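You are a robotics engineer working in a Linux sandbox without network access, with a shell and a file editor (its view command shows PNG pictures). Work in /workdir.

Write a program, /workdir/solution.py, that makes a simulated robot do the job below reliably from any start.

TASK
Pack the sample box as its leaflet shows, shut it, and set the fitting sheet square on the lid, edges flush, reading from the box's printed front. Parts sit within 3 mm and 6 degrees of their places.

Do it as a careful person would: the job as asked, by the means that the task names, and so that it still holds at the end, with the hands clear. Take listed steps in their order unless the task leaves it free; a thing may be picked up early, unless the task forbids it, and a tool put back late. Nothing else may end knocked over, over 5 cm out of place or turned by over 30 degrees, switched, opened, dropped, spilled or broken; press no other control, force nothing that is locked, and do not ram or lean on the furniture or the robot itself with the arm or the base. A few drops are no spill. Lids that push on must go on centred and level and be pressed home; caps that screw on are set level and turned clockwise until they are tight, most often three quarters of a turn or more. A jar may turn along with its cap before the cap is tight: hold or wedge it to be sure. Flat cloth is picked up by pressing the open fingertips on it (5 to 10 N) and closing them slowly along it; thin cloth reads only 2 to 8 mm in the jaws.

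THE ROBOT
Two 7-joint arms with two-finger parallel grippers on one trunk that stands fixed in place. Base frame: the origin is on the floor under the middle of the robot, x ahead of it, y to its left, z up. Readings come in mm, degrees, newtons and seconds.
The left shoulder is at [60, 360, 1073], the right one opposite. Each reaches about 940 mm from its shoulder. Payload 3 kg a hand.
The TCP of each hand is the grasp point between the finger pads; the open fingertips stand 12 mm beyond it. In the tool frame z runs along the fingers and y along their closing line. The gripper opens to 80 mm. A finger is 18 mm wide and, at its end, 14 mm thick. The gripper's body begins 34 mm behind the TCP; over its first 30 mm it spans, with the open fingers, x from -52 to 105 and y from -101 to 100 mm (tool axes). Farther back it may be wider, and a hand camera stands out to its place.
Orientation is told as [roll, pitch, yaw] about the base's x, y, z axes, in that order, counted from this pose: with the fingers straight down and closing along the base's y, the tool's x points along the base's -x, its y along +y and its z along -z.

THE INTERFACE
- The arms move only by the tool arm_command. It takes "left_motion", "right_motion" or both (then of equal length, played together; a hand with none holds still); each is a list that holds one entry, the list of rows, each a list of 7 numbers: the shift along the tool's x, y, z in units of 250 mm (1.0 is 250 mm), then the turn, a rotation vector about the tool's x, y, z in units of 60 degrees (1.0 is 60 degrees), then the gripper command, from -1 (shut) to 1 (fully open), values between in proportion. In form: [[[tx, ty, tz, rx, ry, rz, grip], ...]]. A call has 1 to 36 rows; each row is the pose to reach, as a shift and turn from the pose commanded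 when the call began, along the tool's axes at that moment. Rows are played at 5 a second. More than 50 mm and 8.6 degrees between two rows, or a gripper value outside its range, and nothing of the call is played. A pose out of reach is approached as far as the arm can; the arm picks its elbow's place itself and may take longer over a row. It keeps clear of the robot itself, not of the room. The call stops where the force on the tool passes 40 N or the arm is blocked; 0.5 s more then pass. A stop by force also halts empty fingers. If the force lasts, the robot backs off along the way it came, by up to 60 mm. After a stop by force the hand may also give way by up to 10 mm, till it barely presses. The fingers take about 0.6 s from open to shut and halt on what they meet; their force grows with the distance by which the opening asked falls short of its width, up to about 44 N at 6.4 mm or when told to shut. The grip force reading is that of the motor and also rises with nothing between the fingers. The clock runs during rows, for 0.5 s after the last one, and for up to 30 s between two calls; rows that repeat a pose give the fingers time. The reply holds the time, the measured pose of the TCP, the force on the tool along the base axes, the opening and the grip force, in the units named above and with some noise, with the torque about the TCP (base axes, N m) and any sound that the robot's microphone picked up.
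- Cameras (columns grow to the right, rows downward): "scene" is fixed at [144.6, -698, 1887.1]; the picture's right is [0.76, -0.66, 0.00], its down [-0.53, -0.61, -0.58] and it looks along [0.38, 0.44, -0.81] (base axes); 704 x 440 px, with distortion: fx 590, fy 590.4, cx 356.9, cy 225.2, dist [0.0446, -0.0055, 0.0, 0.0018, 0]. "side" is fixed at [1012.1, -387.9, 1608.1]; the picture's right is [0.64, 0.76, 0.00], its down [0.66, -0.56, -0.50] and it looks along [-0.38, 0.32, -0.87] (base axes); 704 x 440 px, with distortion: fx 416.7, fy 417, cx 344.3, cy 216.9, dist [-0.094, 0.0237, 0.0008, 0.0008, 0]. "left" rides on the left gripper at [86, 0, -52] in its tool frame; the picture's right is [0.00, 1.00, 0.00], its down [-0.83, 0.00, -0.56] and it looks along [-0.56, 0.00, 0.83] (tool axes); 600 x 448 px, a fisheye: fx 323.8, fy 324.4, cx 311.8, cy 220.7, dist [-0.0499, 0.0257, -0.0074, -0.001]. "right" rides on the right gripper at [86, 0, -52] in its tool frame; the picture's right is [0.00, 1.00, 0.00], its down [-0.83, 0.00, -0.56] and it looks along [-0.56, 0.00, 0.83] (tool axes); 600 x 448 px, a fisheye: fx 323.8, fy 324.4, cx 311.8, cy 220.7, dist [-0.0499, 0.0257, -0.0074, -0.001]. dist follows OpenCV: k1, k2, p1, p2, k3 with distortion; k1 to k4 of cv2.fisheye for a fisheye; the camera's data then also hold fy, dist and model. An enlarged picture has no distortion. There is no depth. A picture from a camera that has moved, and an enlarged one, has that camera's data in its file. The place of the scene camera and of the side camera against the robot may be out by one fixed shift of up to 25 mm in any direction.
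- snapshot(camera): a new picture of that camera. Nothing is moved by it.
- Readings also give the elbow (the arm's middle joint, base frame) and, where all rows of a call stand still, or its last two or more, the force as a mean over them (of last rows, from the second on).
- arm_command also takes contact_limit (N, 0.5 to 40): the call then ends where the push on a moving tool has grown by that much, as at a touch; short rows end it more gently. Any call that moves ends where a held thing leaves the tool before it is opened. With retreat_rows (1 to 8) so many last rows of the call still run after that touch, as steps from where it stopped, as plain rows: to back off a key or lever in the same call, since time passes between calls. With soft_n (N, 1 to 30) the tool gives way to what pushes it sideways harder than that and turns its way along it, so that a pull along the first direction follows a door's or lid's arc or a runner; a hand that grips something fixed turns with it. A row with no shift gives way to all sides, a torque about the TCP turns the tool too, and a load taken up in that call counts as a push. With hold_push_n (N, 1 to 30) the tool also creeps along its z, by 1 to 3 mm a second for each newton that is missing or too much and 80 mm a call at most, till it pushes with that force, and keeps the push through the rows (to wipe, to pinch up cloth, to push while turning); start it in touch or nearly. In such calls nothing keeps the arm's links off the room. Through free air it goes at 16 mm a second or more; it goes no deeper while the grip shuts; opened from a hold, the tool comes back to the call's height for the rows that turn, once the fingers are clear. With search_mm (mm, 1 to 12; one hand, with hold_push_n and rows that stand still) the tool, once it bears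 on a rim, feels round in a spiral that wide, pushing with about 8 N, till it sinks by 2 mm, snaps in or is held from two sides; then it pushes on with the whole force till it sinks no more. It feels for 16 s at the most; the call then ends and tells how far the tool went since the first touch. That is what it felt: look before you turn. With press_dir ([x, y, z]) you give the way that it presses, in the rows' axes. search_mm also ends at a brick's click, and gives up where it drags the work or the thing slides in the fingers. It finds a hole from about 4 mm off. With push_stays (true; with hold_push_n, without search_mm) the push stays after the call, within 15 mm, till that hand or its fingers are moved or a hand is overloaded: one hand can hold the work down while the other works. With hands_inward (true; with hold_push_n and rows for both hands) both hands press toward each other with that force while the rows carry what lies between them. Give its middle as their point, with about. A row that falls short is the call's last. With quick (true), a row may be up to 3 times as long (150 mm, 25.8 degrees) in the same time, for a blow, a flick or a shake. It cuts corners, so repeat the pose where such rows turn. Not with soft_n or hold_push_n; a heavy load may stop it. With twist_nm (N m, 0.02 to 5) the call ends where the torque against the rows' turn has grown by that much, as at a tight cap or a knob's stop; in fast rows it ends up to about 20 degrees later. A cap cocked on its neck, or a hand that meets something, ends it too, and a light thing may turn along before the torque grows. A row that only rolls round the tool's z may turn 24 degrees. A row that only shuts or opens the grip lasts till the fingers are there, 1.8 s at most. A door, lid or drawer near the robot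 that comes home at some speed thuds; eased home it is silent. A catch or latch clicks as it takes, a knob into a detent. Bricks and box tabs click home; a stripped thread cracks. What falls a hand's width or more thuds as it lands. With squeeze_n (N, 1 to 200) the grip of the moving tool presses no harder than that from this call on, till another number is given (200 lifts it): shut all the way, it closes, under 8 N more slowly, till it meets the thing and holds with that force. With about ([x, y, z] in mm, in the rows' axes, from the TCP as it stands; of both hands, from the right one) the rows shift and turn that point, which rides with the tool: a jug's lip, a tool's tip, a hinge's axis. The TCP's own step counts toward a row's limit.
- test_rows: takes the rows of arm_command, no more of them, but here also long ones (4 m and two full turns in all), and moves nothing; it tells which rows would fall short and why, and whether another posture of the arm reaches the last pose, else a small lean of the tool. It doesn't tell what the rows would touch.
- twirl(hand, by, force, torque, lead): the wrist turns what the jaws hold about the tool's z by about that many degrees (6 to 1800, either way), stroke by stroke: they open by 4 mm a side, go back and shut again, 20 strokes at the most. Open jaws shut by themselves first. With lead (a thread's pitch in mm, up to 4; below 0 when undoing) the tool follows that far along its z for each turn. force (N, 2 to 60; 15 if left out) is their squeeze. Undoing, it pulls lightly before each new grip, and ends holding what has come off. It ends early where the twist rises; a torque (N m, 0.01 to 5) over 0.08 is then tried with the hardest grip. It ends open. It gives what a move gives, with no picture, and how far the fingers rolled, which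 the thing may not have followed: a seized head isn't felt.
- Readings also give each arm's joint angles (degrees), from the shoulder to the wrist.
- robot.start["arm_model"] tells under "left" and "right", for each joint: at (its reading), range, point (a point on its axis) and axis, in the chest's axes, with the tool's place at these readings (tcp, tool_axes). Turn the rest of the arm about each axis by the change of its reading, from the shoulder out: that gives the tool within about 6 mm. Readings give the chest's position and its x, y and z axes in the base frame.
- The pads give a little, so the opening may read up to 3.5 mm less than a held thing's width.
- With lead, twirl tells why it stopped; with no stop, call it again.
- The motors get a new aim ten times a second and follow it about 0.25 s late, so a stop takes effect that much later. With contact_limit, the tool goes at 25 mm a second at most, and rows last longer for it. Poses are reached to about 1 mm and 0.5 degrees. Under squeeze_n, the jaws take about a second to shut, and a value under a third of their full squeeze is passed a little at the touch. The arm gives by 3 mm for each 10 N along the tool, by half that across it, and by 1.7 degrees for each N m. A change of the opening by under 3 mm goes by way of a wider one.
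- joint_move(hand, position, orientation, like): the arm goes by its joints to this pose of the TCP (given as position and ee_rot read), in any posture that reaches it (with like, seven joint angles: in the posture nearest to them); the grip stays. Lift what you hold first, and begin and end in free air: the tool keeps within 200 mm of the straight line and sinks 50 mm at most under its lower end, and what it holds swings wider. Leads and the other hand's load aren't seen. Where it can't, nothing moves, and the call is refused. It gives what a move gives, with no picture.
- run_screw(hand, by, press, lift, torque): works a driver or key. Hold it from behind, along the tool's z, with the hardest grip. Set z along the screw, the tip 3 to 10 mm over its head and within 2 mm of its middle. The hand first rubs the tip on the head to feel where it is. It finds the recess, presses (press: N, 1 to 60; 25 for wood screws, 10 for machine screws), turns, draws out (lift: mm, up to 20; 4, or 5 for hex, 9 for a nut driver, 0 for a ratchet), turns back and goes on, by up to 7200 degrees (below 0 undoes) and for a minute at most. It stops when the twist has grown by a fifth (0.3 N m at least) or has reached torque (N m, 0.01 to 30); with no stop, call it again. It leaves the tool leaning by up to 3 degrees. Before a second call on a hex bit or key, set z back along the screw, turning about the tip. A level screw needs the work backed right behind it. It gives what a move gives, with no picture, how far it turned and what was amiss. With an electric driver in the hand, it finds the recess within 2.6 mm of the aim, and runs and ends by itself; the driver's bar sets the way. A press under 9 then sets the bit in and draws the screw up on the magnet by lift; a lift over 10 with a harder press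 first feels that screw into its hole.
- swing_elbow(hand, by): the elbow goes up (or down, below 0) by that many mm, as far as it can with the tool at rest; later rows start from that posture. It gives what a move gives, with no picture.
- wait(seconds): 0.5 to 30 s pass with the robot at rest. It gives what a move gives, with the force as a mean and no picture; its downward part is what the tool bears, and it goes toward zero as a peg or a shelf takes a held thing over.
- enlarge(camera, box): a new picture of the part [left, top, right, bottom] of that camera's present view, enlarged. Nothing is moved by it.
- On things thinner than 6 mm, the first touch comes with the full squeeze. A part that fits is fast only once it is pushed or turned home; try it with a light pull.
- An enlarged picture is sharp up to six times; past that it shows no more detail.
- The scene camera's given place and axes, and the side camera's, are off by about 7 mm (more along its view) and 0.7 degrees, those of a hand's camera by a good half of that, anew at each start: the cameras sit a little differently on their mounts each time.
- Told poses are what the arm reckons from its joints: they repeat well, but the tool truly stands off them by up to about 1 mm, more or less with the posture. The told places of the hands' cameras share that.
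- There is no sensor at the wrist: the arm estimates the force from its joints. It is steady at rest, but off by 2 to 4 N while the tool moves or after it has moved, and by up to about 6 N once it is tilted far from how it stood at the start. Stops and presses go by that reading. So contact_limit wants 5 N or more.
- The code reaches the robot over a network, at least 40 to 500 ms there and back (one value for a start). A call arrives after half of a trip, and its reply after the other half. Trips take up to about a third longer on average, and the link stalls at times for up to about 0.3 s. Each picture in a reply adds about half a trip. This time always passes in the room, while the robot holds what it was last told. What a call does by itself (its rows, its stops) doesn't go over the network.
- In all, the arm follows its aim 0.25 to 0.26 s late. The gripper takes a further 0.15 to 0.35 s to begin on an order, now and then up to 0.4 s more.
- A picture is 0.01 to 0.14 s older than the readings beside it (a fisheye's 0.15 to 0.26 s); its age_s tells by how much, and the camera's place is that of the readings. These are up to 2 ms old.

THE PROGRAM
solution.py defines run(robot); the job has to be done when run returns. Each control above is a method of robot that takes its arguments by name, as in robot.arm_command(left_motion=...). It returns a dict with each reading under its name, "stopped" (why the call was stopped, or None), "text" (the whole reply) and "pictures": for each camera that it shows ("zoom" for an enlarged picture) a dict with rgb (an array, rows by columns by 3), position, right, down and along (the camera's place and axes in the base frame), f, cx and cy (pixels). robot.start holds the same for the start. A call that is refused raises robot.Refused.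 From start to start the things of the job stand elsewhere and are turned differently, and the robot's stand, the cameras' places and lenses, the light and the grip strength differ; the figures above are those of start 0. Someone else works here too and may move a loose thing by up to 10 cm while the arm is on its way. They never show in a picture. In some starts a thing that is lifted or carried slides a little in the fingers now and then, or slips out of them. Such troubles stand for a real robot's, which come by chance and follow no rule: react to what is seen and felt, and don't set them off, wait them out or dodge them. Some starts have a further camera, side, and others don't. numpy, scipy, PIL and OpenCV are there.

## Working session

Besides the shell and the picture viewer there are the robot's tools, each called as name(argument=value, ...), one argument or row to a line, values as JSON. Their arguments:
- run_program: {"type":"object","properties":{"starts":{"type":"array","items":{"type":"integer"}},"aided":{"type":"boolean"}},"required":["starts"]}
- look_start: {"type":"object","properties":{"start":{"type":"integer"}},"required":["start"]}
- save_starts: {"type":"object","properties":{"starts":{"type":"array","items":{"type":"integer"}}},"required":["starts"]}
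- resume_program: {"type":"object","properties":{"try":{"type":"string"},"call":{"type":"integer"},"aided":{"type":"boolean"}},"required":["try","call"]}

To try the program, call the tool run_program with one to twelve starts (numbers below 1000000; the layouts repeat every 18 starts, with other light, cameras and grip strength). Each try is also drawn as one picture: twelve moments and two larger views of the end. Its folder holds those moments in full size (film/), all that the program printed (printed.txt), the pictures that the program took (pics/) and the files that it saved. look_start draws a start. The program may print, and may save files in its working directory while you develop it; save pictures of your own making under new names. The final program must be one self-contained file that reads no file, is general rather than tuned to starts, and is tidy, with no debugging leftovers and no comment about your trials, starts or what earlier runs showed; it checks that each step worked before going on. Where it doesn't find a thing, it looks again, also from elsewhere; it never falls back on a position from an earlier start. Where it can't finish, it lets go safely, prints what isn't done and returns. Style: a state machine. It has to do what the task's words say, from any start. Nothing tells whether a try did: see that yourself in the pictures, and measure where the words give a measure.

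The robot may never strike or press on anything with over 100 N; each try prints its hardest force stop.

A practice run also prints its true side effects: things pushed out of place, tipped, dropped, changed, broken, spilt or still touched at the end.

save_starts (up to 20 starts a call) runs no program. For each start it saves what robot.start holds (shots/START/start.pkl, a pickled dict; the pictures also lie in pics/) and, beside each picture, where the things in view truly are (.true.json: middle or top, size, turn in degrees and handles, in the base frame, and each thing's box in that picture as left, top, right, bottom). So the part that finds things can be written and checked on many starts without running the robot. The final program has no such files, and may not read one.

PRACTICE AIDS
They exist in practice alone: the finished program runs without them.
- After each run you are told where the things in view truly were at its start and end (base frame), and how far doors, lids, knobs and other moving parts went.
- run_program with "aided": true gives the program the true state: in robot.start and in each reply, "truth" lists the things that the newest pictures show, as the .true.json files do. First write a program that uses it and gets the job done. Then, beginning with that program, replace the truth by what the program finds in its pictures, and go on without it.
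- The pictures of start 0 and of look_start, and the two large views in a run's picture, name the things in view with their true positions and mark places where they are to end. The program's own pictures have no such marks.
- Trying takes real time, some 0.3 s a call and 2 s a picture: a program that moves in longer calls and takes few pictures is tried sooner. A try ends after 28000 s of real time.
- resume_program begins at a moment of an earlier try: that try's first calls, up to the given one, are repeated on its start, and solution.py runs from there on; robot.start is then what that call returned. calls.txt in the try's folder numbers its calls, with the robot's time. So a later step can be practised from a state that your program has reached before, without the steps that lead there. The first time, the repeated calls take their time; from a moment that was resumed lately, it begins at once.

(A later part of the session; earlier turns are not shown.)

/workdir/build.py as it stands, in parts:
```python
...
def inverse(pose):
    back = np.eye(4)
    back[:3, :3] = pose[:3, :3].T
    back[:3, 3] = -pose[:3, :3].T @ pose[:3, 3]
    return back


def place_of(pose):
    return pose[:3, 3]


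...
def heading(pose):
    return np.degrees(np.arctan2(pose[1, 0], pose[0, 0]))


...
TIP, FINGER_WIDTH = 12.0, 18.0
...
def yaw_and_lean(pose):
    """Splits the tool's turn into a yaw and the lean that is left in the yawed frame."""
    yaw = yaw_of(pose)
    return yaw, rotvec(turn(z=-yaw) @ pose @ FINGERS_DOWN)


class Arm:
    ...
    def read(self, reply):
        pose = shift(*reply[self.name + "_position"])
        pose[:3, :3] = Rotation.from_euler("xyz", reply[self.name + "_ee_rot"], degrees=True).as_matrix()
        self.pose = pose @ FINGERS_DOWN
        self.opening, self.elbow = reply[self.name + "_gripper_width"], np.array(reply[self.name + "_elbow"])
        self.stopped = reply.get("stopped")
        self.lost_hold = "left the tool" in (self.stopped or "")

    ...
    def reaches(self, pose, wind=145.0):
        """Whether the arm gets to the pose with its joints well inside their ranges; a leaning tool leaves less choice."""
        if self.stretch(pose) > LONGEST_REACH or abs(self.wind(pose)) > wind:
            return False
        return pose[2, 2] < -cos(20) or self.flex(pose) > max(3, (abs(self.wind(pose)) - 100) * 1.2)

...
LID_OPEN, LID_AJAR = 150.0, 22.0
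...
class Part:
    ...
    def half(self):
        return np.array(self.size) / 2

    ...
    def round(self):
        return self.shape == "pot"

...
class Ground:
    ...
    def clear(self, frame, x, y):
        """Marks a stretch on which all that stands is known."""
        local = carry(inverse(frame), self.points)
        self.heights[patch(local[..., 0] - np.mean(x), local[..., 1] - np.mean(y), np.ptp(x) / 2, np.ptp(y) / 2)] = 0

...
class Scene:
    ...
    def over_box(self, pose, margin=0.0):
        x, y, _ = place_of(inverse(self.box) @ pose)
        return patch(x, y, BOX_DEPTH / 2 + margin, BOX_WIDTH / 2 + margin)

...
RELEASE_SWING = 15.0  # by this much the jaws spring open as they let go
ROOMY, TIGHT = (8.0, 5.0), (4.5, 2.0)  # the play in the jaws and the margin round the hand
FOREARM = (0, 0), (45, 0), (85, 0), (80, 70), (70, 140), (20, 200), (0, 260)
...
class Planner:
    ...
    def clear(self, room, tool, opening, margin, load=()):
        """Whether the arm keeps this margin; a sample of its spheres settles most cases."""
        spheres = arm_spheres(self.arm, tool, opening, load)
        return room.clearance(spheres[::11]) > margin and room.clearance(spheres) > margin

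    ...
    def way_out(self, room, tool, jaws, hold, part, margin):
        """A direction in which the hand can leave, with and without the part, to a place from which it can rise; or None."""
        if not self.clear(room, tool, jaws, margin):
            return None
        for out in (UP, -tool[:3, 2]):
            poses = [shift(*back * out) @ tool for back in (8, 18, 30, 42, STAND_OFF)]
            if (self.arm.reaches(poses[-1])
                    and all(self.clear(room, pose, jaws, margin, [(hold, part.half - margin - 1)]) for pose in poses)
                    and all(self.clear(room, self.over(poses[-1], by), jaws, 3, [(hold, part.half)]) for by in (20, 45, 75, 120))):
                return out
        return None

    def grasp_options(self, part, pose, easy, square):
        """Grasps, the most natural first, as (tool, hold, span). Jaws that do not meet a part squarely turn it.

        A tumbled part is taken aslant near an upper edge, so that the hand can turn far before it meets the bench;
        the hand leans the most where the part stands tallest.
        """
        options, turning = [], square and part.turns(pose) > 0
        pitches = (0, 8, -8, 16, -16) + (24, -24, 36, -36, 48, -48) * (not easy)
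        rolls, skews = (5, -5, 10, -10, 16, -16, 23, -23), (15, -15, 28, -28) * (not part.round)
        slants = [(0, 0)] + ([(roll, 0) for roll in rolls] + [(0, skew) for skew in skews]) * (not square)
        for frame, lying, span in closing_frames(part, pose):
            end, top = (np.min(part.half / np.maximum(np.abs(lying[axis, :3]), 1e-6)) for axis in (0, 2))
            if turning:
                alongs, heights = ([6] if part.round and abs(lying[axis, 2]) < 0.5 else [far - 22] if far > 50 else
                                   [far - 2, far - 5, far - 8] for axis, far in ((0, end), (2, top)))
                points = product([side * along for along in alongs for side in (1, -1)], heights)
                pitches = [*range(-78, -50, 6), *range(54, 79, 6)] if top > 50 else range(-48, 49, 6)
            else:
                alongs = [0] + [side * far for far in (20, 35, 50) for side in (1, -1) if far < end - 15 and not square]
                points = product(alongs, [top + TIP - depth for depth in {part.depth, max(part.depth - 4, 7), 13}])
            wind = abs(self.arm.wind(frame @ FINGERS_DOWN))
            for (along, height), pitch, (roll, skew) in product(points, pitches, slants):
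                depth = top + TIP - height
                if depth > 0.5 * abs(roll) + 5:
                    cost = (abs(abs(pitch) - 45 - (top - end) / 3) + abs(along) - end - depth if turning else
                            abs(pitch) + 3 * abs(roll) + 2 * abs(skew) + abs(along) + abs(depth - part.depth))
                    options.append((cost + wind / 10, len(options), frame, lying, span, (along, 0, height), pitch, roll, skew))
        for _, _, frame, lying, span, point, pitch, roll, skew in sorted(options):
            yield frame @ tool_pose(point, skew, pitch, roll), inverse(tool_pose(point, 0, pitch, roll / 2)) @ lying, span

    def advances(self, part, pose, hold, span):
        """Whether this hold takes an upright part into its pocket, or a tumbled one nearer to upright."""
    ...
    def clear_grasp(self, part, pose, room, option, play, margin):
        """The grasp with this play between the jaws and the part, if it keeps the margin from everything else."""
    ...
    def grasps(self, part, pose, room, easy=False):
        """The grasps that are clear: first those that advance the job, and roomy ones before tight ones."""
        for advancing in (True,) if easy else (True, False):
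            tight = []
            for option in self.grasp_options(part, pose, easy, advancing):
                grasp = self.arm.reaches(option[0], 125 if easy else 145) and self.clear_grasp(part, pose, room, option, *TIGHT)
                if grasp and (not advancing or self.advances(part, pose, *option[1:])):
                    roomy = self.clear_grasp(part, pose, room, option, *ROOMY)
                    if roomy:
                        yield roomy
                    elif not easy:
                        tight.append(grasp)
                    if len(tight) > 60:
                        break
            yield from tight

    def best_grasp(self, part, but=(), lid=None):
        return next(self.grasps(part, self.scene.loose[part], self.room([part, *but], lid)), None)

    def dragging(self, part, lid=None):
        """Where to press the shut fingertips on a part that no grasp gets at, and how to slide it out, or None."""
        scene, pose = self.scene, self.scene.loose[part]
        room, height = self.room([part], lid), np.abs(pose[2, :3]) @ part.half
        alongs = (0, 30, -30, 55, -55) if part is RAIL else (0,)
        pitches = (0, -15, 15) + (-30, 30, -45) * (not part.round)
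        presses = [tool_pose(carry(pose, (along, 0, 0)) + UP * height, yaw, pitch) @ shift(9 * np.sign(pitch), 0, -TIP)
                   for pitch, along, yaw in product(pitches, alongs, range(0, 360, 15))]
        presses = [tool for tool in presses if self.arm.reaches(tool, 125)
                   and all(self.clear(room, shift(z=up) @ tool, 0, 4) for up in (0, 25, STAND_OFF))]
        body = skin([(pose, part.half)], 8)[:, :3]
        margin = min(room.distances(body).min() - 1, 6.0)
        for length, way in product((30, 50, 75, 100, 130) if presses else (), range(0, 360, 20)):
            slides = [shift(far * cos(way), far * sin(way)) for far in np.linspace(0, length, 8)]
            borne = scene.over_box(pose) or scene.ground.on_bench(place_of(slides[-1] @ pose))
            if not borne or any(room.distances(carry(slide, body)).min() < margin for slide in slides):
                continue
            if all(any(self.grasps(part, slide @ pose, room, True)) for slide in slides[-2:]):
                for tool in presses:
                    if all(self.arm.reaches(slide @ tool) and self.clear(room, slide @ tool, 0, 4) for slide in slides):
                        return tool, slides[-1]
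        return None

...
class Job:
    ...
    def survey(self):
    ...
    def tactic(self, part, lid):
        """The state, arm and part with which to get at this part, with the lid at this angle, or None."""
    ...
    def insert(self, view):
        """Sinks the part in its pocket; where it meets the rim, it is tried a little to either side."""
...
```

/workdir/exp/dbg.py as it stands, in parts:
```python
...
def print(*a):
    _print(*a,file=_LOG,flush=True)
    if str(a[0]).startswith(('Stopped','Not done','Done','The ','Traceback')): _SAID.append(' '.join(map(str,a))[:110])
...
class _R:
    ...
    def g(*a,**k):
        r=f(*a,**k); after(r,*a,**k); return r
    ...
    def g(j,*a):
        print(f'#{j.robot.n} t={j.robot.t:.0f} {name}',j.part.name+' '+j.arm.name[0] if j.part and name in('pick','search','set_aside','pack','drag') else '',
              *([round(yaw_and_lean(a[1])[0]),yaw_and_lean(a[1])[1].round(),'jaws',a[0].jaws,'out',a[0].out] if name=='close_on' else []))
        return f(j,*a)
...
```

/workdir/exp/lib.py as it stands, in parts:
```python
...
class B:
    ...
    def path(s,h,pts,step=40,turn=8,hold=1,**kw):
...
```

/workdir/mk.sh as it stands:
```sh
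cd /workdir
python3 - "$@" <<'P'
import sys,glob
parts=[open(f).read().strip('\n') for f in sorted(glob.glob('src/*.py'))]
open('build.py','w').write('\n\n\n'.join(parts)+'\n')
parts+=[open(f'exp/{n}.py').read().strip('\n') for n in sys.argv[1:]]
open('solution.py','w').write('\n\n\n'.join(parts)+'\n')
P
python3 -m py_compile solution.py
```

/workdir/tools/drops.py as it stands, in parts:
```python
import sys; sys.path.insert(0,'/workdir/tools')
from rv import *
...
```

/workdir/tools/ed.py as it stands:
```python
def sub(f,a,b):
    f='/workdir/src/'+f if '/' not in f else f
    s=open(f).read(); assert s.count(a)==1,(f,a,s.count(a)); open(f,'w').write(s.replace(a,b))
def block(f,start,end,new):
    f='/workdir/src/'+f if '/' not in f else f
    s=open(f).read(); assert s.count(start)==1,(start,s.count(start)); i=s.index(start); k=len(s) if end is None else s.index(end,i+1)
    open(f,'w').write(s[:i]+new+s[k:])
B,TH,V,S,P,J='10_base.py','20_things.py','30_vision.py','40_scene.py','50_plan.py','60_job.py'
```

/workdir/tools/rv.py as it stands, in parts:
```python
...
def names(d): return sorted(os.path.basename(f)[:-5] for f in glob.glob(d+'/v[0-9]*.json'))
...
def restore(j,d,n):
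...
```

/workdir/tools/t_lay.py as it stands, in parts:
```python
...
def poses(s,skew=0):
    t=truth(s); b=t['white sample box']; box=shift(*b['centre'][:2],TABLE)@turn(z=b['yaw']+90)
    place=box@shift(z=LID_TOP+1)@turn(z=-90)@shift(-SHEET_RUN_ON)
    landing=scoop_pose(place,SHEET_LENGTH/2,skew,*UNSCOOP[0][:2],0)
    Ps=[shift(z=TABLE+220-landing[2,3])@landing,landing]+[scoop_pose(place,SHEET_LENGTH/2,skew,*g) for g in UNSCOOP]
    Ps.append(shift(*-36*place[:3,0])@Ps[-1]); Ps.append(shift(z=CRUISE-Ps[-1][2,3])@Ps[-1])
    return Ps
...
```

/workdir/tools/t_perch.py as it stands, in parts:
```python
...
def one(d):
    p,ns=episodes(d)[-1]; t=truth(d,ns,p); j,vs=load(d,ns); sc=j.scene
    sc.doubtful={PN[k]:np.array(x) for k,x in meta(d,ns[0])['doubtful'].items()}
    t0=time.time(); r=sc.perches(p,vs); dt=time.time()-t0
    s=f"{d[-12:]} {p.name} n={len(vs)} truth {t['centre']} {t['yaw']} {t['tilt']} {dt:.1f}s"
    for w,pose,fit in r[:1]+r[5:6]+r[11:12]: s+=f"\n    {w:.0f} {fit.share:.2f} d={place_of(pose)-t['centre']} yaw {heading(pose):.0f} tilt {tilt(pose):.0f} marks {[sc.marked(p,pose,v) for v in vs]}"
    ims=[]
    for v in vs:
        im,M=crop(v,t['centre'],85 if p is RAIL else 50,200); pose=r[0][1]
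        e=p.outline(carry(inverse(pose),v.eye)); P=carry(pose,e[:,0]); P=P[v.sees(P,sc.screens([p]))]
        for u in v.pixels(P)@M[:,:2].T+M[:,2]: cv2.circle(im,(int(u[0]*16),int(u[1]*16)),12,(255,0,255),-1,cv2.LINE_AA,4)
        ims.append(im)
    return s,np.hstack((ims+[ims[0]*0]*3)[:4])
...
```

run_program(
  starts=[98,116,134,152,100,118,136,154],
  aided=true,
)

```text
start 98: the program ran to its end; ended at 700 s after 313 calls; force stops 0; side effects: none; picture: runs/050_start98/film.png
truly, at the start (base frame, mm): white sample box middle [621.0, -33.0, 759.0], turned -83.0 degrees; sample rail middle [794.0, -274.0, 740.0], turned 100.0 degrees; large show block middle [716.0, -212.0, 743.0], turned -67.0 degrees; medium show block middle [510.0, -344.0, 741.0], turned 4.0 degrees; small show block middle [621.0, -208.0, 740.0], turned 87.0 degrees; yellow grease pot middle [496.0, -194.0, 744.0], turned -152.0 degrees; white cap pot middle [636.0, -328.0, 743.0], turned 80.0 degrees; orange seal pack middle [569.0, -259.0, 742.0], turned 96.0 degrees; fitting sheet middle [659.0, 192.0, 765.0], turned 5.0 degrees; blue camera head middle [572.0, -438.0, 779.0], turned -90.0 degrees; green magnet head middle [634.0, -438.0, 781.0], turned -90.0 degrees; red probe head middle [696.0, -438.0, 775.0], turned -90.0 degrees; tool block middle [665.0, -438.0, 763.0], turned -90.0 degrees; yellow nozzle head middle [758.0, -438.0, 776.0], turned -90.0 degrees; dock post middle [645.0, -528.0, 775.0], turned -94.0 degrees; dock post middle [745.0, -528.0, 775.0], turned -85.0 degrees
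truly, at the end (base frame, mm): white sample box middle [535.0, -53.0, 759.0], turned -103.0 degrees; sample rail middle [582.0, -65.0, 764.0], turned 77.0 degrees; large show block middle [549.0, 2.0, 767.0], turned 77.0 degrees; medium show block middle [532.0, -67.0, 765.0], turned 77.0 degrees; small show block middle [519.0, -124.0, 764.0], turned 77.0 degrees; yellow grease pot middle [496.0, -194.0, 744.0], turned -152.0 degrees; white cap pot middle [476.0, -104.0, 767.0], turned -69.0 degrees; orange seal pack middle [569.0, -259.0, 742.0], turned 96.0 degrees; fitting sheet middle [659.0, 192.0, 765.0], turned 5.0 degrees; blue camera head middle [572.0, -438.0, 779.0], turned -90.0 degrees; green magnet head middle [634.0, -438.0, 781.0], turned -90.0 degrees; red probe head middle [696.0, -438.0, 775.0], turned -90.0 degrees; dock post middle [645.0, -528.0, 775.0], turned -94.0 degrees; tool block middle [665.0, -438.0, 763.0], turned -90.0 degrees
truly, parts that move: sample box lid turns from 0 (shut) to 150 (open) degrees: 150 at the start, 150 to 150 on the way, 150 at the end
The small block slipped out of the fingers. | The medium block slipped out of the fingers. | The large block slipped out of the fingers. | The white pot slipped out of the fingers. | Not done: pack the white pot, pack the orange pack, pack the yellow pot, shut the lid, set the sheet on the li

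start 116: the program ran to its end; ended at 564 s after 251 calls; force stops 0; side effects: none; picture: runs/050_start116/film.png
truly, at the start (base frame, mm): white sample box middle [621.0, -32.0, 759.0], turned -83.0 degrees; sample rail middle [794.0, -274.0, 740.0], turned 100.0 degrees; large show block middle [716.0, -212.0, 743.0], turned -67.0 degrees; medium show block middle [510.0, -344.0, 741.0], turned 4.0 degrees; small show block middle [621.0, -208.0, 740.0], turned 87.0 degrees; yellow grease pot middle [496.0, -194.0, 744.0], turned -152.0 degrees; white cap pot middle [637.0, -328.0, 743.0], turned 80.0 degrees; orange seal pack middle [569.0, -259.0, 742.0], turned 96.0 degrees; fitting sheet middle [659.0, 192.0, 765.0], turned 5.0 degrees; blue camera head middle [572.0, -438.0, 779.0], turned -90.0 degrees; green magnet head middle [634.0, -438.0, 781.0], turned -90.0 degrees; red probe head middle [696.0, -438.0, 775.0], turned -90.0 degrees; tool block middle [665.0, -438.0, 763.0], turned -90.0 degrees; sheet rest middle [659.0, 192.0, 747.0], turned -79.0 degrees; dock post middle [645.0, -528.0, 775.0], turned -94.0 degrees; yellow nozzle head middle [758.0, -438.0, 776.0], turned -90.0 degrees
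truly, at the end (base frame, mm): white sample box middle [624.0, -32.0, 759.0], turned -83.0 degrees; sample rail middle [672.0, -26.0, 764.0], turned 97.0 degrees; large show block middle [616.0, 26.0, 767.0], turned -82.0 degrees; medium show block middle [626.0, -45.0, 765.0], turned -83.0 degrees; small show block middle [634.0, -103.0, 764.0], turned 97.0 degrees; yellow grease pot middle [496.0, -194.0, 744.0], turned -152.0 degrees; white cap pot middle [597.0, -141.0, 801.0], turned -50.0 degrees; orange seal pack middle [569.0, -259.0, 742.0], turned 96.0 degrees; fitting sheet middle [659.0, 192.0, 765.0], turned 5.0 degrees; blue camera head middle [572.0, -438.0, 779.0], turned -90.0 degrees; green magnet head middle [634.0, -438.0, 781.0], turned -90.0 degrees; red probe head middle [696.0, -438.0, 775.0], turned -90.0 degrees; dock post middle [645.0, -528.0, 775.0], turned -94.0 degrees; tool block middle [665.0, -438.0, 763.0], turned -90.0 degrees
truly, parts that move: sample box lid turns from 0 (shut) to 150 (open) degrees: 150 at the start, 150 to 150 on the way, 150 at the end
The rail slipped out of the fingers. | The small block slipped out of the fingers. | The medium block slipped out of the fingers. | The medium block slipped out of the fingers. | The large block slipped out of the fingers. | The white pot slipped out of the fingers. | Not done: pack the white pot, pack the orange pack, pack the yellow pot, shut the lid, set the sheet on the li

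start 134: the program ran to its end; ended at 1264 s after 561 calls; force stops 2, the hardest at 40 N; side effects: none; picture: runs/050_start134/film.png
truly, at the start (base frame, mm): white sample box middle [621.0, -32.0, 759.0], turned -83.0 degrees; sample rail middle [794.0, -274.0, 740.0], turned 100.0 degrees; large show block middle [716.0, -212.0, 743.0], turned -67.0 degrees; medium show block middle [510.0, -344.0, 741.0], turned 4.0 degrees; small show block middle [621.0, -208.0, 740.0], turned 87.0 degrees; yellow grease pot middle [496.0, -194.0, 744.0], turned -152.0 degrees; white cap pot middle [637.0, -328.0, 743.0], turned 80.0 degrees; orange seal pack middle [569.0, -259.0, 742.0], turned 96.0 degrees; fitting sheet middle [659.0, 192.0, 765.0], turned 5.0 degrees; blue camera head middle [572.0, -438.0, 779.0], turned -90.0 degrees; green magnet head middle [634.0, -438.0, 781.0], turned -90.0 degrees; red probe head middle [696.0, -438.0, 775.0], turned -90.0 degrees; tool block middle [665.0, -438.0, 763.0], turned -90.0 degrees; dock post middle [645.0, -528.0, 775.0], turned -94.0 degrees; sheet rest middle [659.0, 192.0, 747.0], turned -79.0 degrees; sample box lid middle [766.0, -13.0, 827.0], turned to 150.0 degrees (shut 0.0, open 150.0)
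truly, at the end (base frame, mm): white sample box middle [599.0, -28.0, 759.0], turned -72.0 degrees; sample rail middle [641.0, -14.0, 764.0], turned -72.0 degrees; large show block middle [581.0, 26.0, 767.0], turned -72.0 degrees; medium show block middle [604.0, -40.0, 765.0], turned 108.0 degrees; small show block middle [621.0, -96.0, 764.0], turned 108.0 degrees; yellow grease pot middle [536.0, 17.0, 768.0], turned 94.0 degrees; white cap pot middle [574.0, -102.0, 767.0], turned -9.0 degrees; orange seal pack middle [553.0, -43.0, 766.0], turned -72.0 degrees; fitting sheet middle [659.0, 192.0, 765.0], turned 5.0 degrees; blue camera head middle [572.0, -438.0, 779.0], turned -90.0 degrees; green magnet head middle [634.0, -438.0, 781.0], turned -90.0 degrees; red probe head middle [696.0, -438.0, 775.0], turned -90.0 degrees; dock post middle [645.0, -528.0, 775.0], turned -94.0 degrees; tool block middle [665.0, -438.0, 763.0], turned -90.0 degrees
truly, parts that move: sample box lid turns from 0 (shut) to 150 (open) degrees: 150 at the start, 21 to 150 on the way, 150 at the end
The rail slipped out of the fingers. | The small block slipped out of the fingers. | The medium block slipped out of the fingers. | The large block slipped out of the fingers. | The large block slipped out of the fingers. | The white pot slipped out of the fingers. | The orange pack slipped out of the fingers. | The yellow pot slipped out of the fingers. | Not done: shut the lid, set the sheet on the lid

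start 152: the program ran to its end; ended at 765 s after 270 calls; force stops 5, the hardest at 40 N; side effects: none; picture: runs/050_start152/film.png
truly, at the start (base frame, mm): white sample box middle [621.0, -32.0, 759.0], turned -83.0 degrees; sample rail middle [794.0, -274.0, 740.0], turned 100.0 degrees; large show block middle [716.0, -212.0, 743.0], turned -67.0 degrees; medium show block middle [510.0, -344.0, 741.0], turned 4.0 degrees; small show block middle [621.0, -208.0, 740.0], turned 87.0 degrees; yellow grease pot middle [496.0, -194.0, 744.0], turned -152.0 degrees; white cap pot middle [637.0, -328.0, 743.0], turned 80.0 degrees; orange seal pack middle [569.0, -259.0, 742.0], turned 96.0 degrees; fitting sheet middle [659.0, 192.0, 765.0], turned 5.0 degrees; sample box lid middle [766.0, -13.0, 827.0], turned to 150.0 degrees (shut 0.0, open 150.0); sheet rest middle [659.0, 192.0, 747.0], turned -79.0 degrees; blue camera head middle [572.0, -438.0, 779.0], turned -90.0 degrees; green magnet head middle [634.0, -438.0, 781.0], turned -90.0 degrees; red probe head middle [696.0, -438.0, 775.0], turned -90.0 degrees; tool block middle [665.0, -438.0, 763.0], turned -90.0 degrees; dock post middle [645.0, -528.0, 775.0], turned -94.0 degrees
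truly, at the end (base frame, mm): white sample box middle [627.0, -24.0, 759.0], turned -84.0 degrees; sample rail middle [672.0, -19.0, 764.0], turned 96.0 degrees; large show block middle [716.0, -212.0, 743.0], turned -67.0 degrees; medium show block middle [598.0, -101.0, 775.0], turned 6.0 degrees; small show block middle [636.0, -94.0, 764.0], turned -84.0 degrees; yellow grease pot middle [496.0, -194.0, 744.0], turned -152.0 degrees; white cap pot middle [637.0, -328.0, 743.0], turned 80.0 degrees; orange seal pack middle [569.0, -259.0, 742.0], turned 96.0 degrees; fitting sheet middle [659.0, 192.0, 765.0], turned 5.0 degrees; blue camera head middle [572.0, -438.0, 779.0], turned -90.0 degrees; green magnet head middle [634.0, -438.0, 781.0], turned -90.0 degrees; red probe head middle [696.0, -438.0, 775.0], turned -90.0 degrees; dock post middle [645.0, -528.0, 775.0], turned -94.0 degrees; tool block middle [665.0, -438.0, 763.0], turned -90.0 degrees
truly, parts that move: sample box lid turns from 0 (shut) to 150 (open) degrees: 150 at the start, 150 to 150 on the way, 150 at the end
The rail slipped out of the fingers. | The small block slipped out of the fingers. | The medium block slipped out of the fingers. | Stopped: could not slide the medium block out | Not done: pack the medium block, pack the large block, pack the white pot, pack the orange pack, pack the yell

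start 100: the program ran to its end; ended at 514 s after 177 calls; force stops 0; side effects: none; picture: runs/050_start100/film.png
truly, at the start (base frame, mm): white sample box middle [596.0, -53.0, 759.0], turned -79.0 degrees; sample rail middle [791.0, -312.0, 740.0], turned -91.0 degrees; large show block middle [691.0, -271.0, 743.0], turned -143.0 degrees; medium show block middle [866.0, -291.0, 741.0], turned -96.0 degrees; small show block middle [597.0, -349.0, 740.0], turned 125.0 degrees; yellow grease pot middle [476.0, -316.0, 744.0], turned -56.0 degrees; white cap pot middle [744.0, -357.0, 743.0], turned -140.0 degrees; orange seal pack middle [585.0, -265.0, 742.0], turned -101.0 degrees; fitting sheet middle [615.0, 190.0, 765.0], turned -17.0 degrees; sample box lid middle [739.0, -25.0, 827.0], turned to 150.0 degrees (shut 0.0, open 150.0); sheet rest middle [615.0, 190.0, 747.0], turned -101.0 degrees; blue camera head middle [572.0, -438.0, 779.0], turned -90.0 degrees; green magnet head middle [634.0, -438.0, 781.0], turned -90.0 degrees; red probe head middle [696.0, -438.0, 775.0], turned -90.0 degrees; tool block middle [665.0, -438.0, 763.0], turned -90.0 degrees; sample box leaflet middle [1013.0, -46.0, 863.0], turned -92.0 degrees
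truly, at the end (base frame, mm): white sample box middle [599.0, -52.0, 759.0], turned -79.0 degrees; sample rail middle [644.0, -43.0, 764.0], turned -79.0 degrees; large show block middle [691.0, -271.0, 743.0], turned -143.0 degrees; medium show block middle [743.0, -223.0, 741.0], turned -61.0 degrees; small show block middle [612.0, -123.0, 764.0], turned 101.0 degrees; yellow grease pot middle [476.0, -316.0, 744.0], turned -56.0 degrees; white cap pot middle [744.0, -357.0, 743.0], turned -140.0 degrees; orange seal pack middle [585.0, -265.0, 742.0], turned -101.0 degrees; fitting sheet middle [615.0, 190.0, 765.0], turned -17.0 degrees; blue camera head middle [572.0, -438.0, 779.0], turned -90.0 degrees; green magnet head middle [634.0, -438.0, 781.0], turned -90.0 degrees; red probe head middle [696.0, -438.0, 775.0], turned -90.0 degrees; dock post middle [645.0, -528.0, 775.0], turned -94.0 degrees; tool block middle [665.0, -438.0, 763.0], turned -90.0 degrees
truly, parts that move: sample box lid turns from 0 (shut) to 150 (open) degrees: 150 at the start, 150 to 150 on the way, 150 at the end
The rail slipped out of the fingers. | The small block slipped out of the fingers. | The medium block slipped out of the fingers. | Not done: pack the medium block, pack the large block, pack the white pot, pack the orange pack, pack the yell

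start 118: the program ran to its end; ended at 2112 s after 874 calls; force stops 0; side effects: none; picture: runs/050_start118/film.png
truly, at the start (base frame, mm): white sample box middle [596.0, -53.0, 759.0], turned -79.0 degrees; sample rail middle [791.0, -312.0, 740.0], turned -91.0 degrees; large show block middle [691.0, -271.0, 743.0], turned -142.0 degrees; medium show block middle [866.0, -290.0, 741.0], turned -96.0 degrees; small show block middle [597.0, -349.0, 740.0], turned 125.0 degrees; yellow grease pot middle [477.0, -316.0, 744.0], turned -56.0 degrees; white cap pot middle [744.0, -357.0, 743.0], turned -140.0 degrees; orange seal pack middle [585.0, -265.0, 742.0], turned -101.0 degrees; fitting sheet middle [615.0, 190.0, 765.0], turned -17.0 degrees; sheet rest middle [615.0, 190.0, 747.0], turned -101.0 degrees; sample box lid middle [739.0, -25.0, 827.0], turned to 150.0 degrees (shut 0.0, open 150.0); blue camera head middle [572.0, -438.0, 779.0], turned -90.0 degrees; green magnet head middle [634.0, -438.0, 781.0], turned -90.0 degrees; red probe head middle [696.0, -438.0, 775.0], turned -90.0 degrees; tool block middle [665.0, -438.0, 763.0], turned -90.0 degrees; dock post middle [645.0, -528.0, 775.0], turned -94.0 degrees
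truly, at the end (base frame, mm): white sample box middle [626.0, -28.0, 759.0], turned -96.0 degrees; sample rail middle [672.0, -32.0, 764.0], turned 82.0 degrees; large show block middle [633.0, 29.0, 767.0], turned -96.0 degrees; medium show block middle [624.0, -41.0, 765.0], turned -97.0 degrees; small show block middle [617.0, -100.0, 764.0], turned 84.0 degrees; yellow grease pot middle [587.0, 39.0, 768.0], turned -105.0 degrees; white cap pot middle [572.0, -86.0, 767.0], turned -106.0 degrees; orange seal pack middle [577.0, -22.0, 766.0], turned -96.0 degrees; fitting sheet middle [615.0, 190.0, 765.0], turned -17.0 degrees; blue camera head middle [572.0, -438.0, 779.0], turned -90.0 degrees; green magnet head middle [634.0, -438.0, 781.0], turned -90.0 degrees; red probe head middle [696.0, -438.0, 775.0], turned -90.0 degrees; dock post middle [645.0, -528.0, 775.0], turned -94.0 degrees; tool block middle [665.0, -438.0, 763.0], turned -90.0 degrees
truly, parts that move: sample box lid turns from 0 (shut) to 150 (open) degrees: 150 at the start, 150 to 150 on the way, 150 at the end
The rail slipped out of the fingers. | The small block slipped out of the fingers. | The medium block slipped out of the fingers. | The large block slipped out of the fingers. | The large block slipped out of the fingers. | The white pot slipped out of the fingers. | The orange pack slipped out of the fingers. | The yellow pot slipped out of the fingers. | Not done: shut the lid, set the sheet on the lid

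start 136: the program ran to its end; ended at 750 s after 344 calls; force stops 0; side effects: none; picture: runs/050_start136/film.png
truly, at the start (base frame, mm): white sample box middle [596.0, -53.0, 759.0], turned -79.0 degrees; sample rail middle [791.0, -312.0, 740.0], turned -91.0 degrees; large show block middle [691.0, -271.0, 743.0], turned -143.0 degrees; medium show block middle [866.0, -291.0, 741.0], turned -96.0 degrees; small show block middle [597.0, -349.0, 740.0], turned 125.0 degrees; yellow grease pot middle [476.0, -316.0, 744.0], turned -56.0 degrees; white cap pot middle [744.0, -357.0, 743.0], turned -140.0 degrees; orange seal pack middle [585.0, -265.0, 742.0], turned -101.0 degrees; fitting sheet middle [615.0, 190.0, 765.0], turned -17.0 degrees; blue camera head middle [572.0, -438.0, 779.0], turned -90.0 degrees; green magnet head middle [634.0, -438.0, 781.0], turned -90.0 degrees; red probe head middle [696.0, -438.0, 775.0], turned -90.0 degrees; sheet rest middle [615.0, 190.0, 747.0], turned -101.0 degrees; tool block middle [665.0, -438.0, 763.0], turned -90.0 degrees; sample box lid middle [739.0, -25.0, 827.0], turned to 150.0 degrees (shut 0.0, open 150.0); dock post middle [645.0, -528.0, 775.0], turned -94.0 degrees
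truly, at the end (base frame, mm): white sample box middle [598.0, -53.0, 759.0], turned -79.0 degrees; sample rail middle [644.0, -45.0, 764.0], turned 101.0 degrees; large show block middle [587.0, 4.0, 767.0], turned -79.0 degrees; medium show block middle [601.0, -66.0, 765.0], turned -79.0 degrees; small show block middle [612.0, -124.0, 764.0], turned -79.0 degrees; yellow grease pot middle [539.0, -1.0, 768.0], turned -61.0 degrees; white cap pot middle [564.0, -123.0, 767.0], turned -139.0 degrees; orange seal pack middle [550.0, -63.0, 766.0], turned 101.0 degrees; fitting sheet middle [615.0, 190.0, 765.0], turned -17.0 degrees; blue camera head middle [572.0, -438.0, 779.0], turned -90.0 degrees; green magnet head middle [634.0, -438.0, 781.0], turned -90.0 degrees; red probe head middle [696.0, -438.0, 775.0], turned -90.0 degrees; dock post middle [645.0, -528.0, 775.0], turned -94.0 degrees; tool block middle [665.0, -438.0, 763.0], turned -90.0 degrees
truly, parts that move: sample box lid turns from 0 (shut) to 150 (open) degrees: 150 at the start, 150 to 150 on the way, 150 at the end
The white pot slipped out of the fingers. | The orange pack slipped out of the fingers. | The yellow pot slipped out of the fingers. | Not done: shut the lid, set the sheet on the lid

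start 154: the program ran to its end; ended at 1334 s after 491 calls; force stops 0; side effects: none; picture: runs/050_start154/film.png
truly, at the start (base frame, mm): white sample box middle [596.0, -53.0, 759.0], turned -79.0 degrees; sample rail middle [791.0, -312.0, 740.0], turned -91.0 degrees; large show block middle [691.0, -271.0, 743.0], turned -142.0 degrees; medium show block middle [866.0, -290.0, 741.0], turned -96.0 degrees; small show block middle [597.0, -349.0, 740.0], turned 125.0 degrees; yellow grease pot middle [477.0, -316.0, 744.0], turned -56.0 degrees; white cap pot middle [744.0, -357.0, 743.0], turned -140.0 degrees; orange seal pack middle [585.0, -265.0, 742.0], turned -101.0 degrees; fitting sheet middle [615.0, 190.0, 765.0], turned -17.0 degrees; sheet rest middle [615.0, 190.0, 747.0], turned -101.0 degrees; sample box lid middle [739.0, -25.0, 827.0], turned to 150.0 degrees (shut 0.0, open 150.0); blue camera head middle [572.0, -438.0, 779.0], turned -90.0 degrees; green magnet head middle [634.0, -438.0, 781.0], turned -90.0 degrees; tool block middle [665.0, -438.0, 763.0], turned -90.0 degrees; red probe head middle [696.0, -438.0, 775.0], turned -90.0 degrees; dock post middle [645.0, -528.0, 775.0], turned -94.0 degrees
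truly, at the end (base frame, mm): white sample box middle [536.0, -96.0, 759.0], turned -89.0 degrees; sample rail middle [585.0, -95.0, 764.0], turned -89.0 degrees; large show block middle [536.0, -39.0, 767.0], turned -89.0 degrees; medium show block middle [537.0, -110.0, 765.0], turned 91.0 degrees; small show block middle [538.0, -168.0, 764.0], turned -89.0 degrees; yellow grease pot middle [477.0, -316.0, 744.0], turned -56.0 degrees; white cap pot middle [480.0, -180.0, 777.0], turned 14.0 degrees; orange seal pack middle [585.0, -265.0, 742.0], turned -101.0 degrees; fitting sheet middle [615.0, 190.0, 765.0], turned -17.0 degrees; blue camera head middle [572.0, -438.0, 779.0], turned -90.0 degrees; green magnet head middle [634.0, -438.0, 781.0], turned -90.0 degrees; red probe head middle [696.0, -438.0, 775.0], turned -90.0 degrees; dock post middle [645.0, -528.0, 775.0], turned -94.0 degrees; tool block middle [665.0, -438.0, 763.0], turned -90.0 degrees
truly, parts that move: sample box lid turns from 0 (shut) to 150 (open) degrees: 150 at the start, 150 to 150 on the way, 150 at the end
The rail slipped out of the fingers. | The small block slipped out of the fingers. | The medium block slipped out of the fingers. | The large block slipped out of the fingers. | The white pot slipped out of the fingers. | The white pot slipped out of the fingers. | Not done: pack the white pot, pack the orange pack, pack the yellow pot, shut the lid, set the sheet on the li
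```

```bash
cd /workdir; for s in 98 116 152 100 154; do echo "== $s"; grep -E "forced|settle|search|Packed|drag|STOP|Stopped|close_on|set_aside|Traceback" runs/050_start$s/log.txt | sed 's/np.float64//g' | tail -n 13 | cut -c1-170; done; grep -c " drag " runs/050_start*/log.txt; grep -c "forced" runs/050_start*/log.txt
```

```text
== 98
   settle medium block [661. -87. 785.] z [-0. -0.  1.] turns 0 truth ([661.0, -86.0, 785.0], 20.0, 0)
#204 t=462 close_on  20 [ 0.  0. -0.] jaws 50.02284163550909 out [0. 0. 1.]
Packed the medium block.
#227 t=492 close_on  113 [ 0. -0. -0.] jaws 60.0 out [0. 0. 1.]
   forced drop [-35. -12.]
   settle large block [588. -52. 785.] z [-0.26 -0.03  0.97] turns 0 truth ([588.0, -51.0, 785.0], 10.0, 15)
#250 t=555 close_on  10 [-1.  0.  0.] jaws 60.11052102247242 out [0. 0. 1.]
Packed the large block.
#273 t=589 close_on  -68 [ 0. -0.  0.] jaws 42.0 out [0. 0. 1.]
   forced drop [-54. -65.]
   settle white pot [587. -98. 770.] z [0.59 0.33 0.73] turns 0 truth ([587.0, -98.0, 771.0], -56.0, 45)
#293 t=631 drag white pot l
   settle white pot [468. -12. 777.] z [-0.86  0.51  0.  ] turns 1 truth ([476.0, -104.0, 767.0], -69.0, 0)
== 116
#151 t=362 close_on  88 [-0.  0.  0.] jaws 50.0466673351649 out [0. 0. 1.]
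  #159 STOP in row 1 (right hand): the held thing left the tool; the commanded 
   settle medium block [626. -52. 771.] z [-0.03  0.23  0.97] turns 0 truth ([626.0, -51.0, 771.0], 96.0, 14)
#170 t=413 close_on  6 [-9. -0.  0.] jaws 61.97318597293823 out [0. 0. 1.]
Packed the medium block.
#191 t=446 close_on  114 [ 0.  0. -0.] jaws 60.00000000000001 out [0. 0. 1.]
   forced drop [ 4. -8.]
   settle large block [629. -40. 790.] z [-0.  0.  1.] turns 0 truth ([629.0, -39.0, 790.0], -82.0, 0)
#214 t=502 close_on  98 [-0.  0.  0.] jaws 60.04257686864947 out [0. 0. 1.]
Packed the large block.
#237 t=534 close_on  -67 [ 0. -0.  0.] jaws 42.0 out [0. 0. 1.]
   forced drop [ -40. -106.]
   settle white pot MISSING truth ([597.0, -141.0, 801.0], -50.0, 0)
== 152
  #215 STOP in row 8 (right hand): the force on the tool changed by as much as 
  #217 STOP in row 4 (right hand): the force on the tool passed its limit at 40
   settle medium block [ 597. -103.  776.] z [0. 0. 1.] turns 0 truth ([598.0, -103.0, 775.0], 7.0, 0)
#230 t=622 drag medium block r
  #234 STOP in row 7 (right hand): the force on the tool changed by as much as 
  #236 STOP in row 4 (right hand): the force on the tool passed its limit at 40
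   settle medium block [ 598. -104.  776.] z [-0.01 -0.01  1.  ] turns 0 truth ([598.0, -104.0, 775.0], 7.0, 0)
#249 t=683 drag medium block r
  #253 STOP in row 9 (right hand): the force on the tool changed by as much as 
  #255 STOP in row 5 (right hand): the force on the tool passed its limit at 40
   settle medium block [ 598. -101.  776.] z [0. 0. 1.] turns 0 truth ([598.0, -101.0, 775.0], 6.0, 0)
#268 t=741 drag medium block r
Stopped: could not slide the medium block out
== 100
   settle rail [620. -73. 774.] z [-0.01 -0.    1.  ] turns 0 truth ([620.0, -73.0, 774.0], -61.0, 0)
#72 t=293 close_on  120 [-0. -0. -0.] jaws 36.0710306126544 out [0. 0. 1.]
Packed the rail.
#96 t=332 close_on  -55 [ -0. -16.  -0.] jaws 42.0 out [0. 0. 1.]
   forced drop [  3. -70.]
   settle small block [ 614. -121.  774.] z [0. 0. 1.] turns 0 truth ([614.0, -121.0, 774.0], 2.0, 0)
#121 t=410 close_on  77 [-0. -0. -0.] jaws 61.0345138478386 out [0. 0. 1.]
#129 t=424 set_aside small block r
#140 t=445 close_on  76 [-0. -8. -0.] jaws 42.0 out [0. 0. 1.]
Packed the small block.
#163 t=482 close_on  -6 [-0. -8.  0.] jaws 66.0 out [0. 0. 1.]
  #172 STOP in row 12 (right hand): the held thing left the tool; the commanded
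   settle medium block MISSING truth ([743.0, -223.0, 741.0], -61.0, 0)
== 154
#366 t=967 close_on  -79 [ 0. -8. -0.] jaws 42.0 out [0. 0. 1.]
   forced drop [ -12. -100.]
   settle white pot [ 558. -149.  777.] z [-0.18  0.98 -0.  ] turns 1 truth ([556.0, -148.0, 777.0], -169.0, 90)
#394 t=1041 close_on  101 [10. -0. -0.] jaws 44.00868702053044 out [0. 0. 1.]
   settle white pot [ 557. -148.  777.] z [-0.18  0.98 -0.01] turns 1 truth ([556.0, -148.0, 777.0], -169.0, 90)
#418 t=1104 close_on  101 [ 5. -0.  0.] jaws 42.98343578891918 out [0. 0. 1.]
#429 t=1123 set_aside white pot r
   settle white pot [ 593. -141.  777.] z [-0.31  0.95  0.  ] turns 1 truth ([592.0, -140.0, 777.0], -162.0, 90)
#445 t=1166 drag white pot r
  #449 STOP in row 7 (right hand): the force on the tool changed by as much as 
   settle white pot [ 492. -180.  776.] z [-0.18  0.98  0.01] turns 1 truth ([491.0, -179.0, 777.0], -169.0, 91)
#469 t=1247 drag white pot r
   settle white pot [ 481. -181.  777.] z [-0.23  0.97  0.  ] turns 1 truth ([480.0, -180.0, 777.0], 14.0, 90)
runs/050_start100/log.txt:0
runs/050_start116/log.txt:0
runs/050_start118/log.txt:4
runs/050_start134/log.txt:3
runs/050_start136/log.txt:1
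runs/050_start152/log.txt:6
runs/050_start154/log.txt:3
runs/050_start98/log.txt:1
runs/050_start100/log.txt:2
runs/050_start116/log.txt:5
runs/050_start118/log.txt:6
runs/050_start134/log.txt:6
runs/050_start136/log.txt:3
runs/050_start152/log.txt:3
runs/050_start154/log.txt:5
runs/050_start98/log.txt:4
```

```bash
cd /workdir && cat > /tmp/e1.py <<'E'
import sys; sys.path.insert(0,'/workdir/tools')
from ed import *
sub(P,'''            if (self.arm.reaches(poses[-1])
                    and all(self.clear(room, pose, jaws, margin, [(hold, part.half - margin - 1)]) for pose in poses)
''','''            if (self.arm.reaches(poses[-1]) and self.clear(room, poses[0], jaws, margin)
                    and all(self.clear(room, pose, jaws, margin, [(hold, part.half - margin - 1)]) for pose in poses[1:])
''')
sub(P,'''                points = product(alongs, [top + TIP - depth for depth in {part.depth, max(part.depth - 4, 7), 13}])
''','''                top = part.half[2] * abs(lying[2, 2]) if part.round else top
                points = product(alongs, [top + TIP - depth for depth in {part.depth, max(part.depth - 4, 7), 13}])
''')
sub(P,'''        for length, way in product((30, 50, 75, 100, 130) if presses else (), range(0, 360, 20)):
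''','''        lengths = (15, 30) if scene.over_box(pose) else (30, 50, 75, 100, 130)
        for length, way in product(lengths if presses else (), range(0, 360, 20)):
''')
E
python3 /tmp/e1.py; sh mk.sh; cat > tools/t_dragcases.py <<'E'
import sys; sys.path.insert(0,'/workdir/tools')
from drops import *
from multiprocessing import Pool
import re
def one(d):
    L=[int(m.group(1)) for m in re.finditer(r'^#(\d+) t=\d+ (drag|search)',open(d+'/log.txt').read(),re.M)]
    if not L: return ''
    j,_=survey(d); s=''
    for c in L:
        n=[n for n in names(d) if int(n[1:])>c]
        if not n: continue
        v,m=restore(j,d,n[0]); p=j.part; sc=j.scene
        if p not in sc.loose: continue
        pose=sc.loose[p]; pl=j.planners[j.right]; pl.verdicts.clear(); g=pl.best_grasp(p,lid=LID_OPEN); q=inverse(sc.box)@pose
        s+=f'{d[-12:]} #{c} {p.name} {place_of(q).round()} yaw {heading(q):.0f} z {q[:3,2].round(1)} '+(f'{np.round(yaw_and_lean(g.tool)[1])} jaws {g.jaws:.0f} adv {pl.advances(p,pose,g.hold,g.span)}' if g else 'None; tactic '+str((lambda x: x and (x[0].__name__,x[1].name,x[2].name))(j.tactic(p,LID_OPEN))))+'\n'
    return s
print(''.join(Pool(2).map(one,sys.argv[1:],1)))
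E
export OMP_NUM_THREADS=1 OPENBLAS_NUM_THREADS=1; time python3 tools/t_dragcases.py runs/050_start*; for s in 118 134 136; do grep -E -A7 " drag " runs/050_start$s/log.txt | grep -E "drag|settle|STOP|close_on" | cut -c1-140; done
```

```text
050_start118 #494 white pot [-47. -66.  43.] yaw 10 z [ 0.2  0.8 -0.6] None; tactic None
050_start118 #518 white pot [-49. -61.  41.] yaw 142 z [-0.8 -0.   0.7] [-0. 30.  0.] jaws 42 adv True
050_start118 #558 white pot [-49. -64.  41.] yaw 143 z [ 0.6  0.  -0.8] [ 0. 42. -0.] jaws 35 adv True
050_start118 #581 white pot [-50. -63.  41.] yaw -61 z [ 0.8  0.  -0.6] [-0. 42.  0.] jaws 35 adv True
050_start134 #239 medium block [-44. -67.  46.] yaw 63 z [0. 0. 1.] None; tactic ('drag', 'right', 'medium block')
050_start134 #258 medium block [-43. -67.  46.] yaw 64 z [0. 0. 1.] None; tactic ('drag', 'right', 'medium block')
050_start134 #414 white pot [-41. -80.  47.] yaw -18 z [0. 0. 1.] None; tactic ('drag', 'right', 'white pot')
050_start136 #197 orange pack [ -2. -63.  60.] yaw -162 z [-1.  -0.3  0. ] [ -0. -18.  -0.] jaws 44 adv True
050_start152 #173 medium block [-39. -79.  46.] yaw -4 z [-0. -0.  1.] None; tactic ('drag', 'right', 'medium block')
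050_start152 #192 medium block [-38. -74.  46.] yaw -1 z [0. 0. 1.] None; tactic ('drag', 'right', 'medium block')
050_start152 #211 medium block [-37. -74.  46.] yaw -180 z [-0. -0.  1.] None; tactic ('drag', 'right', 'medium block')
050_start152 #230 medium block [-38. -74.  46.] yaw 0 z [0. 0. 1.] None; tactic ('drag', 'right', 'medium block')
050_start152 #249 medium block [-37. -76.  46.] yaw 0 z [-0. -0.  1.] None; tactic ('drag', 'right', 'medium block')
050_start154 #53 rail [ 11. -76.  55.] yaw -17 z [0.2 0.9 0.3] None; tactic ('drag', 'right', 'rail')
050_start154 #445 white pot [-25. -82.  47.] yaw 93 z [-0.  1.  0.] None; tactic None
050_start154 #469 white pot [-45. -84.  46.] yaw 10 z [-0.2  1.   0. ] None; tactic None
/050_start98 #293 white pot [-44. -61.  41.] yaw 7 z [0.6 0.3 0.7] [  0. -16.  -0.] jaws 35 adv True

#494 t=1226 drag white pot l
   settle white pot [576. -85. 770.] z [-0.76  0.02  0.65] turns 1 truth ([574.0, -85.0, 772.0], 159.0, 134)
#518 t=1313 drag white pot r
   settle white pot [572. -85. 772.] z [ 0.66 -0.04 -0.75] turns 2 truth ([571.0, -85.0, 772.0], 145.0, 142)
#558 t=1444 drag white pot r
   settle white pot [572. -86. 770.] z [ 0.76 -0.06 -0.64] turns 2 truth ([570.0, -85.0, 772.0], 131.0, 133)
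#581 t=1539 drag white pot r
   settle white pot [570. -84. 772.] z [ 0.75 -0.11 -0.66] turns 1 truth ([568.0, -83.0, 772.0], 126.0, 131)
#608 t=1657 close_on  -9 [ 0. -0.  0.] jaws 42.0 out [0. 0. 1.]
#239 t=569 drag medium block r
  #243 STOP in row 8 (right hand): the force on the tool changed by as much as 
  #245 STOP in row 3 (right hand): the force on the tool passed its limit at 40
   settle medium block [ 579. -105.  776.] z [0. 0. 1.] turns 0 truth ([579.0, -105.0, 775.0], 82.0, 0)
#258 t=624 drag medium block r
  #262 STOP in row 8 (right hand): the force on the tool changed by as much as 
  #264 STOP in row 9 (right hand): the force on the tool passed its limit at 40
   settle medium block [581. -93. 775.] z [-0.01  0.01  1.  ] turns 0 truth ([581.0, -92.0, 775.0], 85.0, 0)
#414 t=974 drag white pot r
  #418 STOP in row 8 (right hand): the force on the tool changed by as much as 
#427 t=1013 close_on  75 [-0. -0. -0.] jaws 42.0 out [0. 0. 1.]
#197 t=376 drag orange pack r
   settle orange pack [ 598. -122.  789.] z [0.12 0.01 0.99] turns 0 truth ([598.0, -121.0, 789.0], 29.0, 7)
#211 t=461 close_on  119 [ 6. -0. -0.] jaws 67.27085993358826 out [0. 0. 1.]
real	1m36.048s
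user	3m3.818s
sys	0m1.456s
```

```bash
cd /workdir && cat > /tmp/e1.py <<'E'
import sys; sys.path.insert(0,'/workdir/tools')
from ed import *
sub(P,'''ROOMY, TIGHT = (8.0, 5.0), (4.5, 2.0)  #''','''ROOMY, TIGHT, SNUG = (8.0, 5.0), (4.5, 2.0), (2.5, 1.2)  #''')
sub(P,'''        for advancing in (True,) if easy else (True, False):
''','''        least = SNUG if self.scene.over_box(pose) else TIGHT
        for advancing in (True,) if easy else (True, False):
''')
sub(P,'''self.clear_grasp(part, pose, room, option, *TIGHT)
''','''self.clear_grasp(part, pose, room, option, *least)
''')
sub(P,'''                    elif not easy:
                        tight.append(grasp)
''','''                    elif not easy or least is SNUG:
                        tight.append(self.clear_grasp(part, pose, room, option, *TIGHT) or grasp)
''')
E
python3 /tmp/e1.py; sh mk.sh; export OMP_NUM_THREADS=1 OPENBLAS_NUM_THREADS=1; time python3 tools/t_dragcases.py runs/050_start{118,134,152,154}; sed -i 's/r=sc.perches(p,vs); dt=time.time()-t0/sight=sc.sight; sc.sight=lambda *a: True; r=[(sc.weigh(p,q,vs)[0],q,sc.fit_part(p,q,vs,1.0)[1]) for q in sc.perches(p,vs)]; dt=time.time()-t0/; s/r\[:1\]+r\[5:6\]+r\[11:12\]/r[:4]/' tools/t_perch.py; python3 tools/t_perch.py runs/050_start{116,98}
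```

```text
050_start118 #494 white pot [-47. -66.  43.] yaw 10 z [ 0.2  0.8 -0.6] None; tactic None
050_start118 #518 white pot [-49. -61.  41.] yaw 142 z [-0.8 -0.   0.7] [-0. 30.  0.] jaws 42 adv True
050_start118 #558 white pot [-49. -64.  41.] yaw 143 z [ 0.6  0.  -0.8] [ 0. 42. -0.] jaws 31 adv True
050_start118 #581 white pot [-50. -63.  41.] yaw -61 z [ 0.8  0.  -0.6] [-0. 42.  0.] jaws 31 adv True
050_start134 #239 medium block [-44. -67.  46.] yaw 63 z [0. 0. 1.] None; tactic ('drag', 'right', 'medium block')
050_start134 #258 medium block [-43. -67.  46.] yaw 64 z [0. 0. 1.] None; tactic ('drag', 'right', 'medium block')
050_start134 #414 white pot [-41. -80.  47.] yaw -18 z [0. 0. 1.] [ 0.  0. -0.] jaws 31 adv True
050_start152 #173 medium block [-39. -79.  46.] yaw -4 z [-0. -0.  1.] None; tactic ('drag', 'right', 'medium block')
050_start152 #192 medium block [-38. -74.  46.] yaw -1 z [0. 0. 1.] None; tactic ('drag', 'right', 'medium block')
050_start152 #211 medium block [-37. -74.  46.] yaw -180 z [-0. -0.  1.] None; tactic ('drag', 'right', 'medium block')
050_start152 #230 medium block [-38. -74.  46.] yaw 0 z [0. 0. 1.] None; tactic ('drag', 'right', 'medium block')
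050_start152 #249 medium block [-37. -76.  46.] yaw 0 z [-0. -0.  1.] None; tactic ('drag', 'right', 'medium block')
050_start154 #53 rail [ 11. -76.  55.] yaw -17 z [0.2 0.9 0.3] None; tactic ('pick', 'left', 'rail')
050_start154 #445 white pot [-25. -82.  47.] yaw 93 z [-0.  1.  0.] None; tactic None
050_start154 #469 white pot [-45. -84.  46.] yaw 10 z [-0.2  1.   0. ] None; tactic None

050_start116 large block n=3 truth [629.0, -39.0, 790.0] -82.0 0 9.1s
    812 0.97 d=[-0.33 -0.64  0.1 ] yaw -82 tilt 0 marks [True, True, True]
    321 0.94 d=[-0.33 -0.64  0.1 ] yaw -82 tilt 180 marks [None, None, None]
    812 0.97 d=[-0.33 -0.64  0.1 ] yaw -82 tilt 0 marks [True, True, True]
    322 0.94 d=[-0.33 -0.64  0.1 ] yaw -82 tilt 180 marks [None, None, None]
/050_start98 white pot n=1 truth [476.0, -104.0, 767.0] -69.0 0 2.8s
    17 0.56 d=[ 7.69  1.6  13.83] yaw -75 tilt 100 marks [None]
    18 0.54 d=[ 7.69  1.6  13.83] yaw -75 tilt 80 marks [None]
    17 0.55 d=[ 6.77  3.5  13.79] yaw -149 tilt 110 marks [None]
    0 0.47 d=[ 6.77  3.5  13.79] yaw -149 tilt 70 marks [None]
real	1m8.753s
user	2m1.037s
sys	0m0.773s
```

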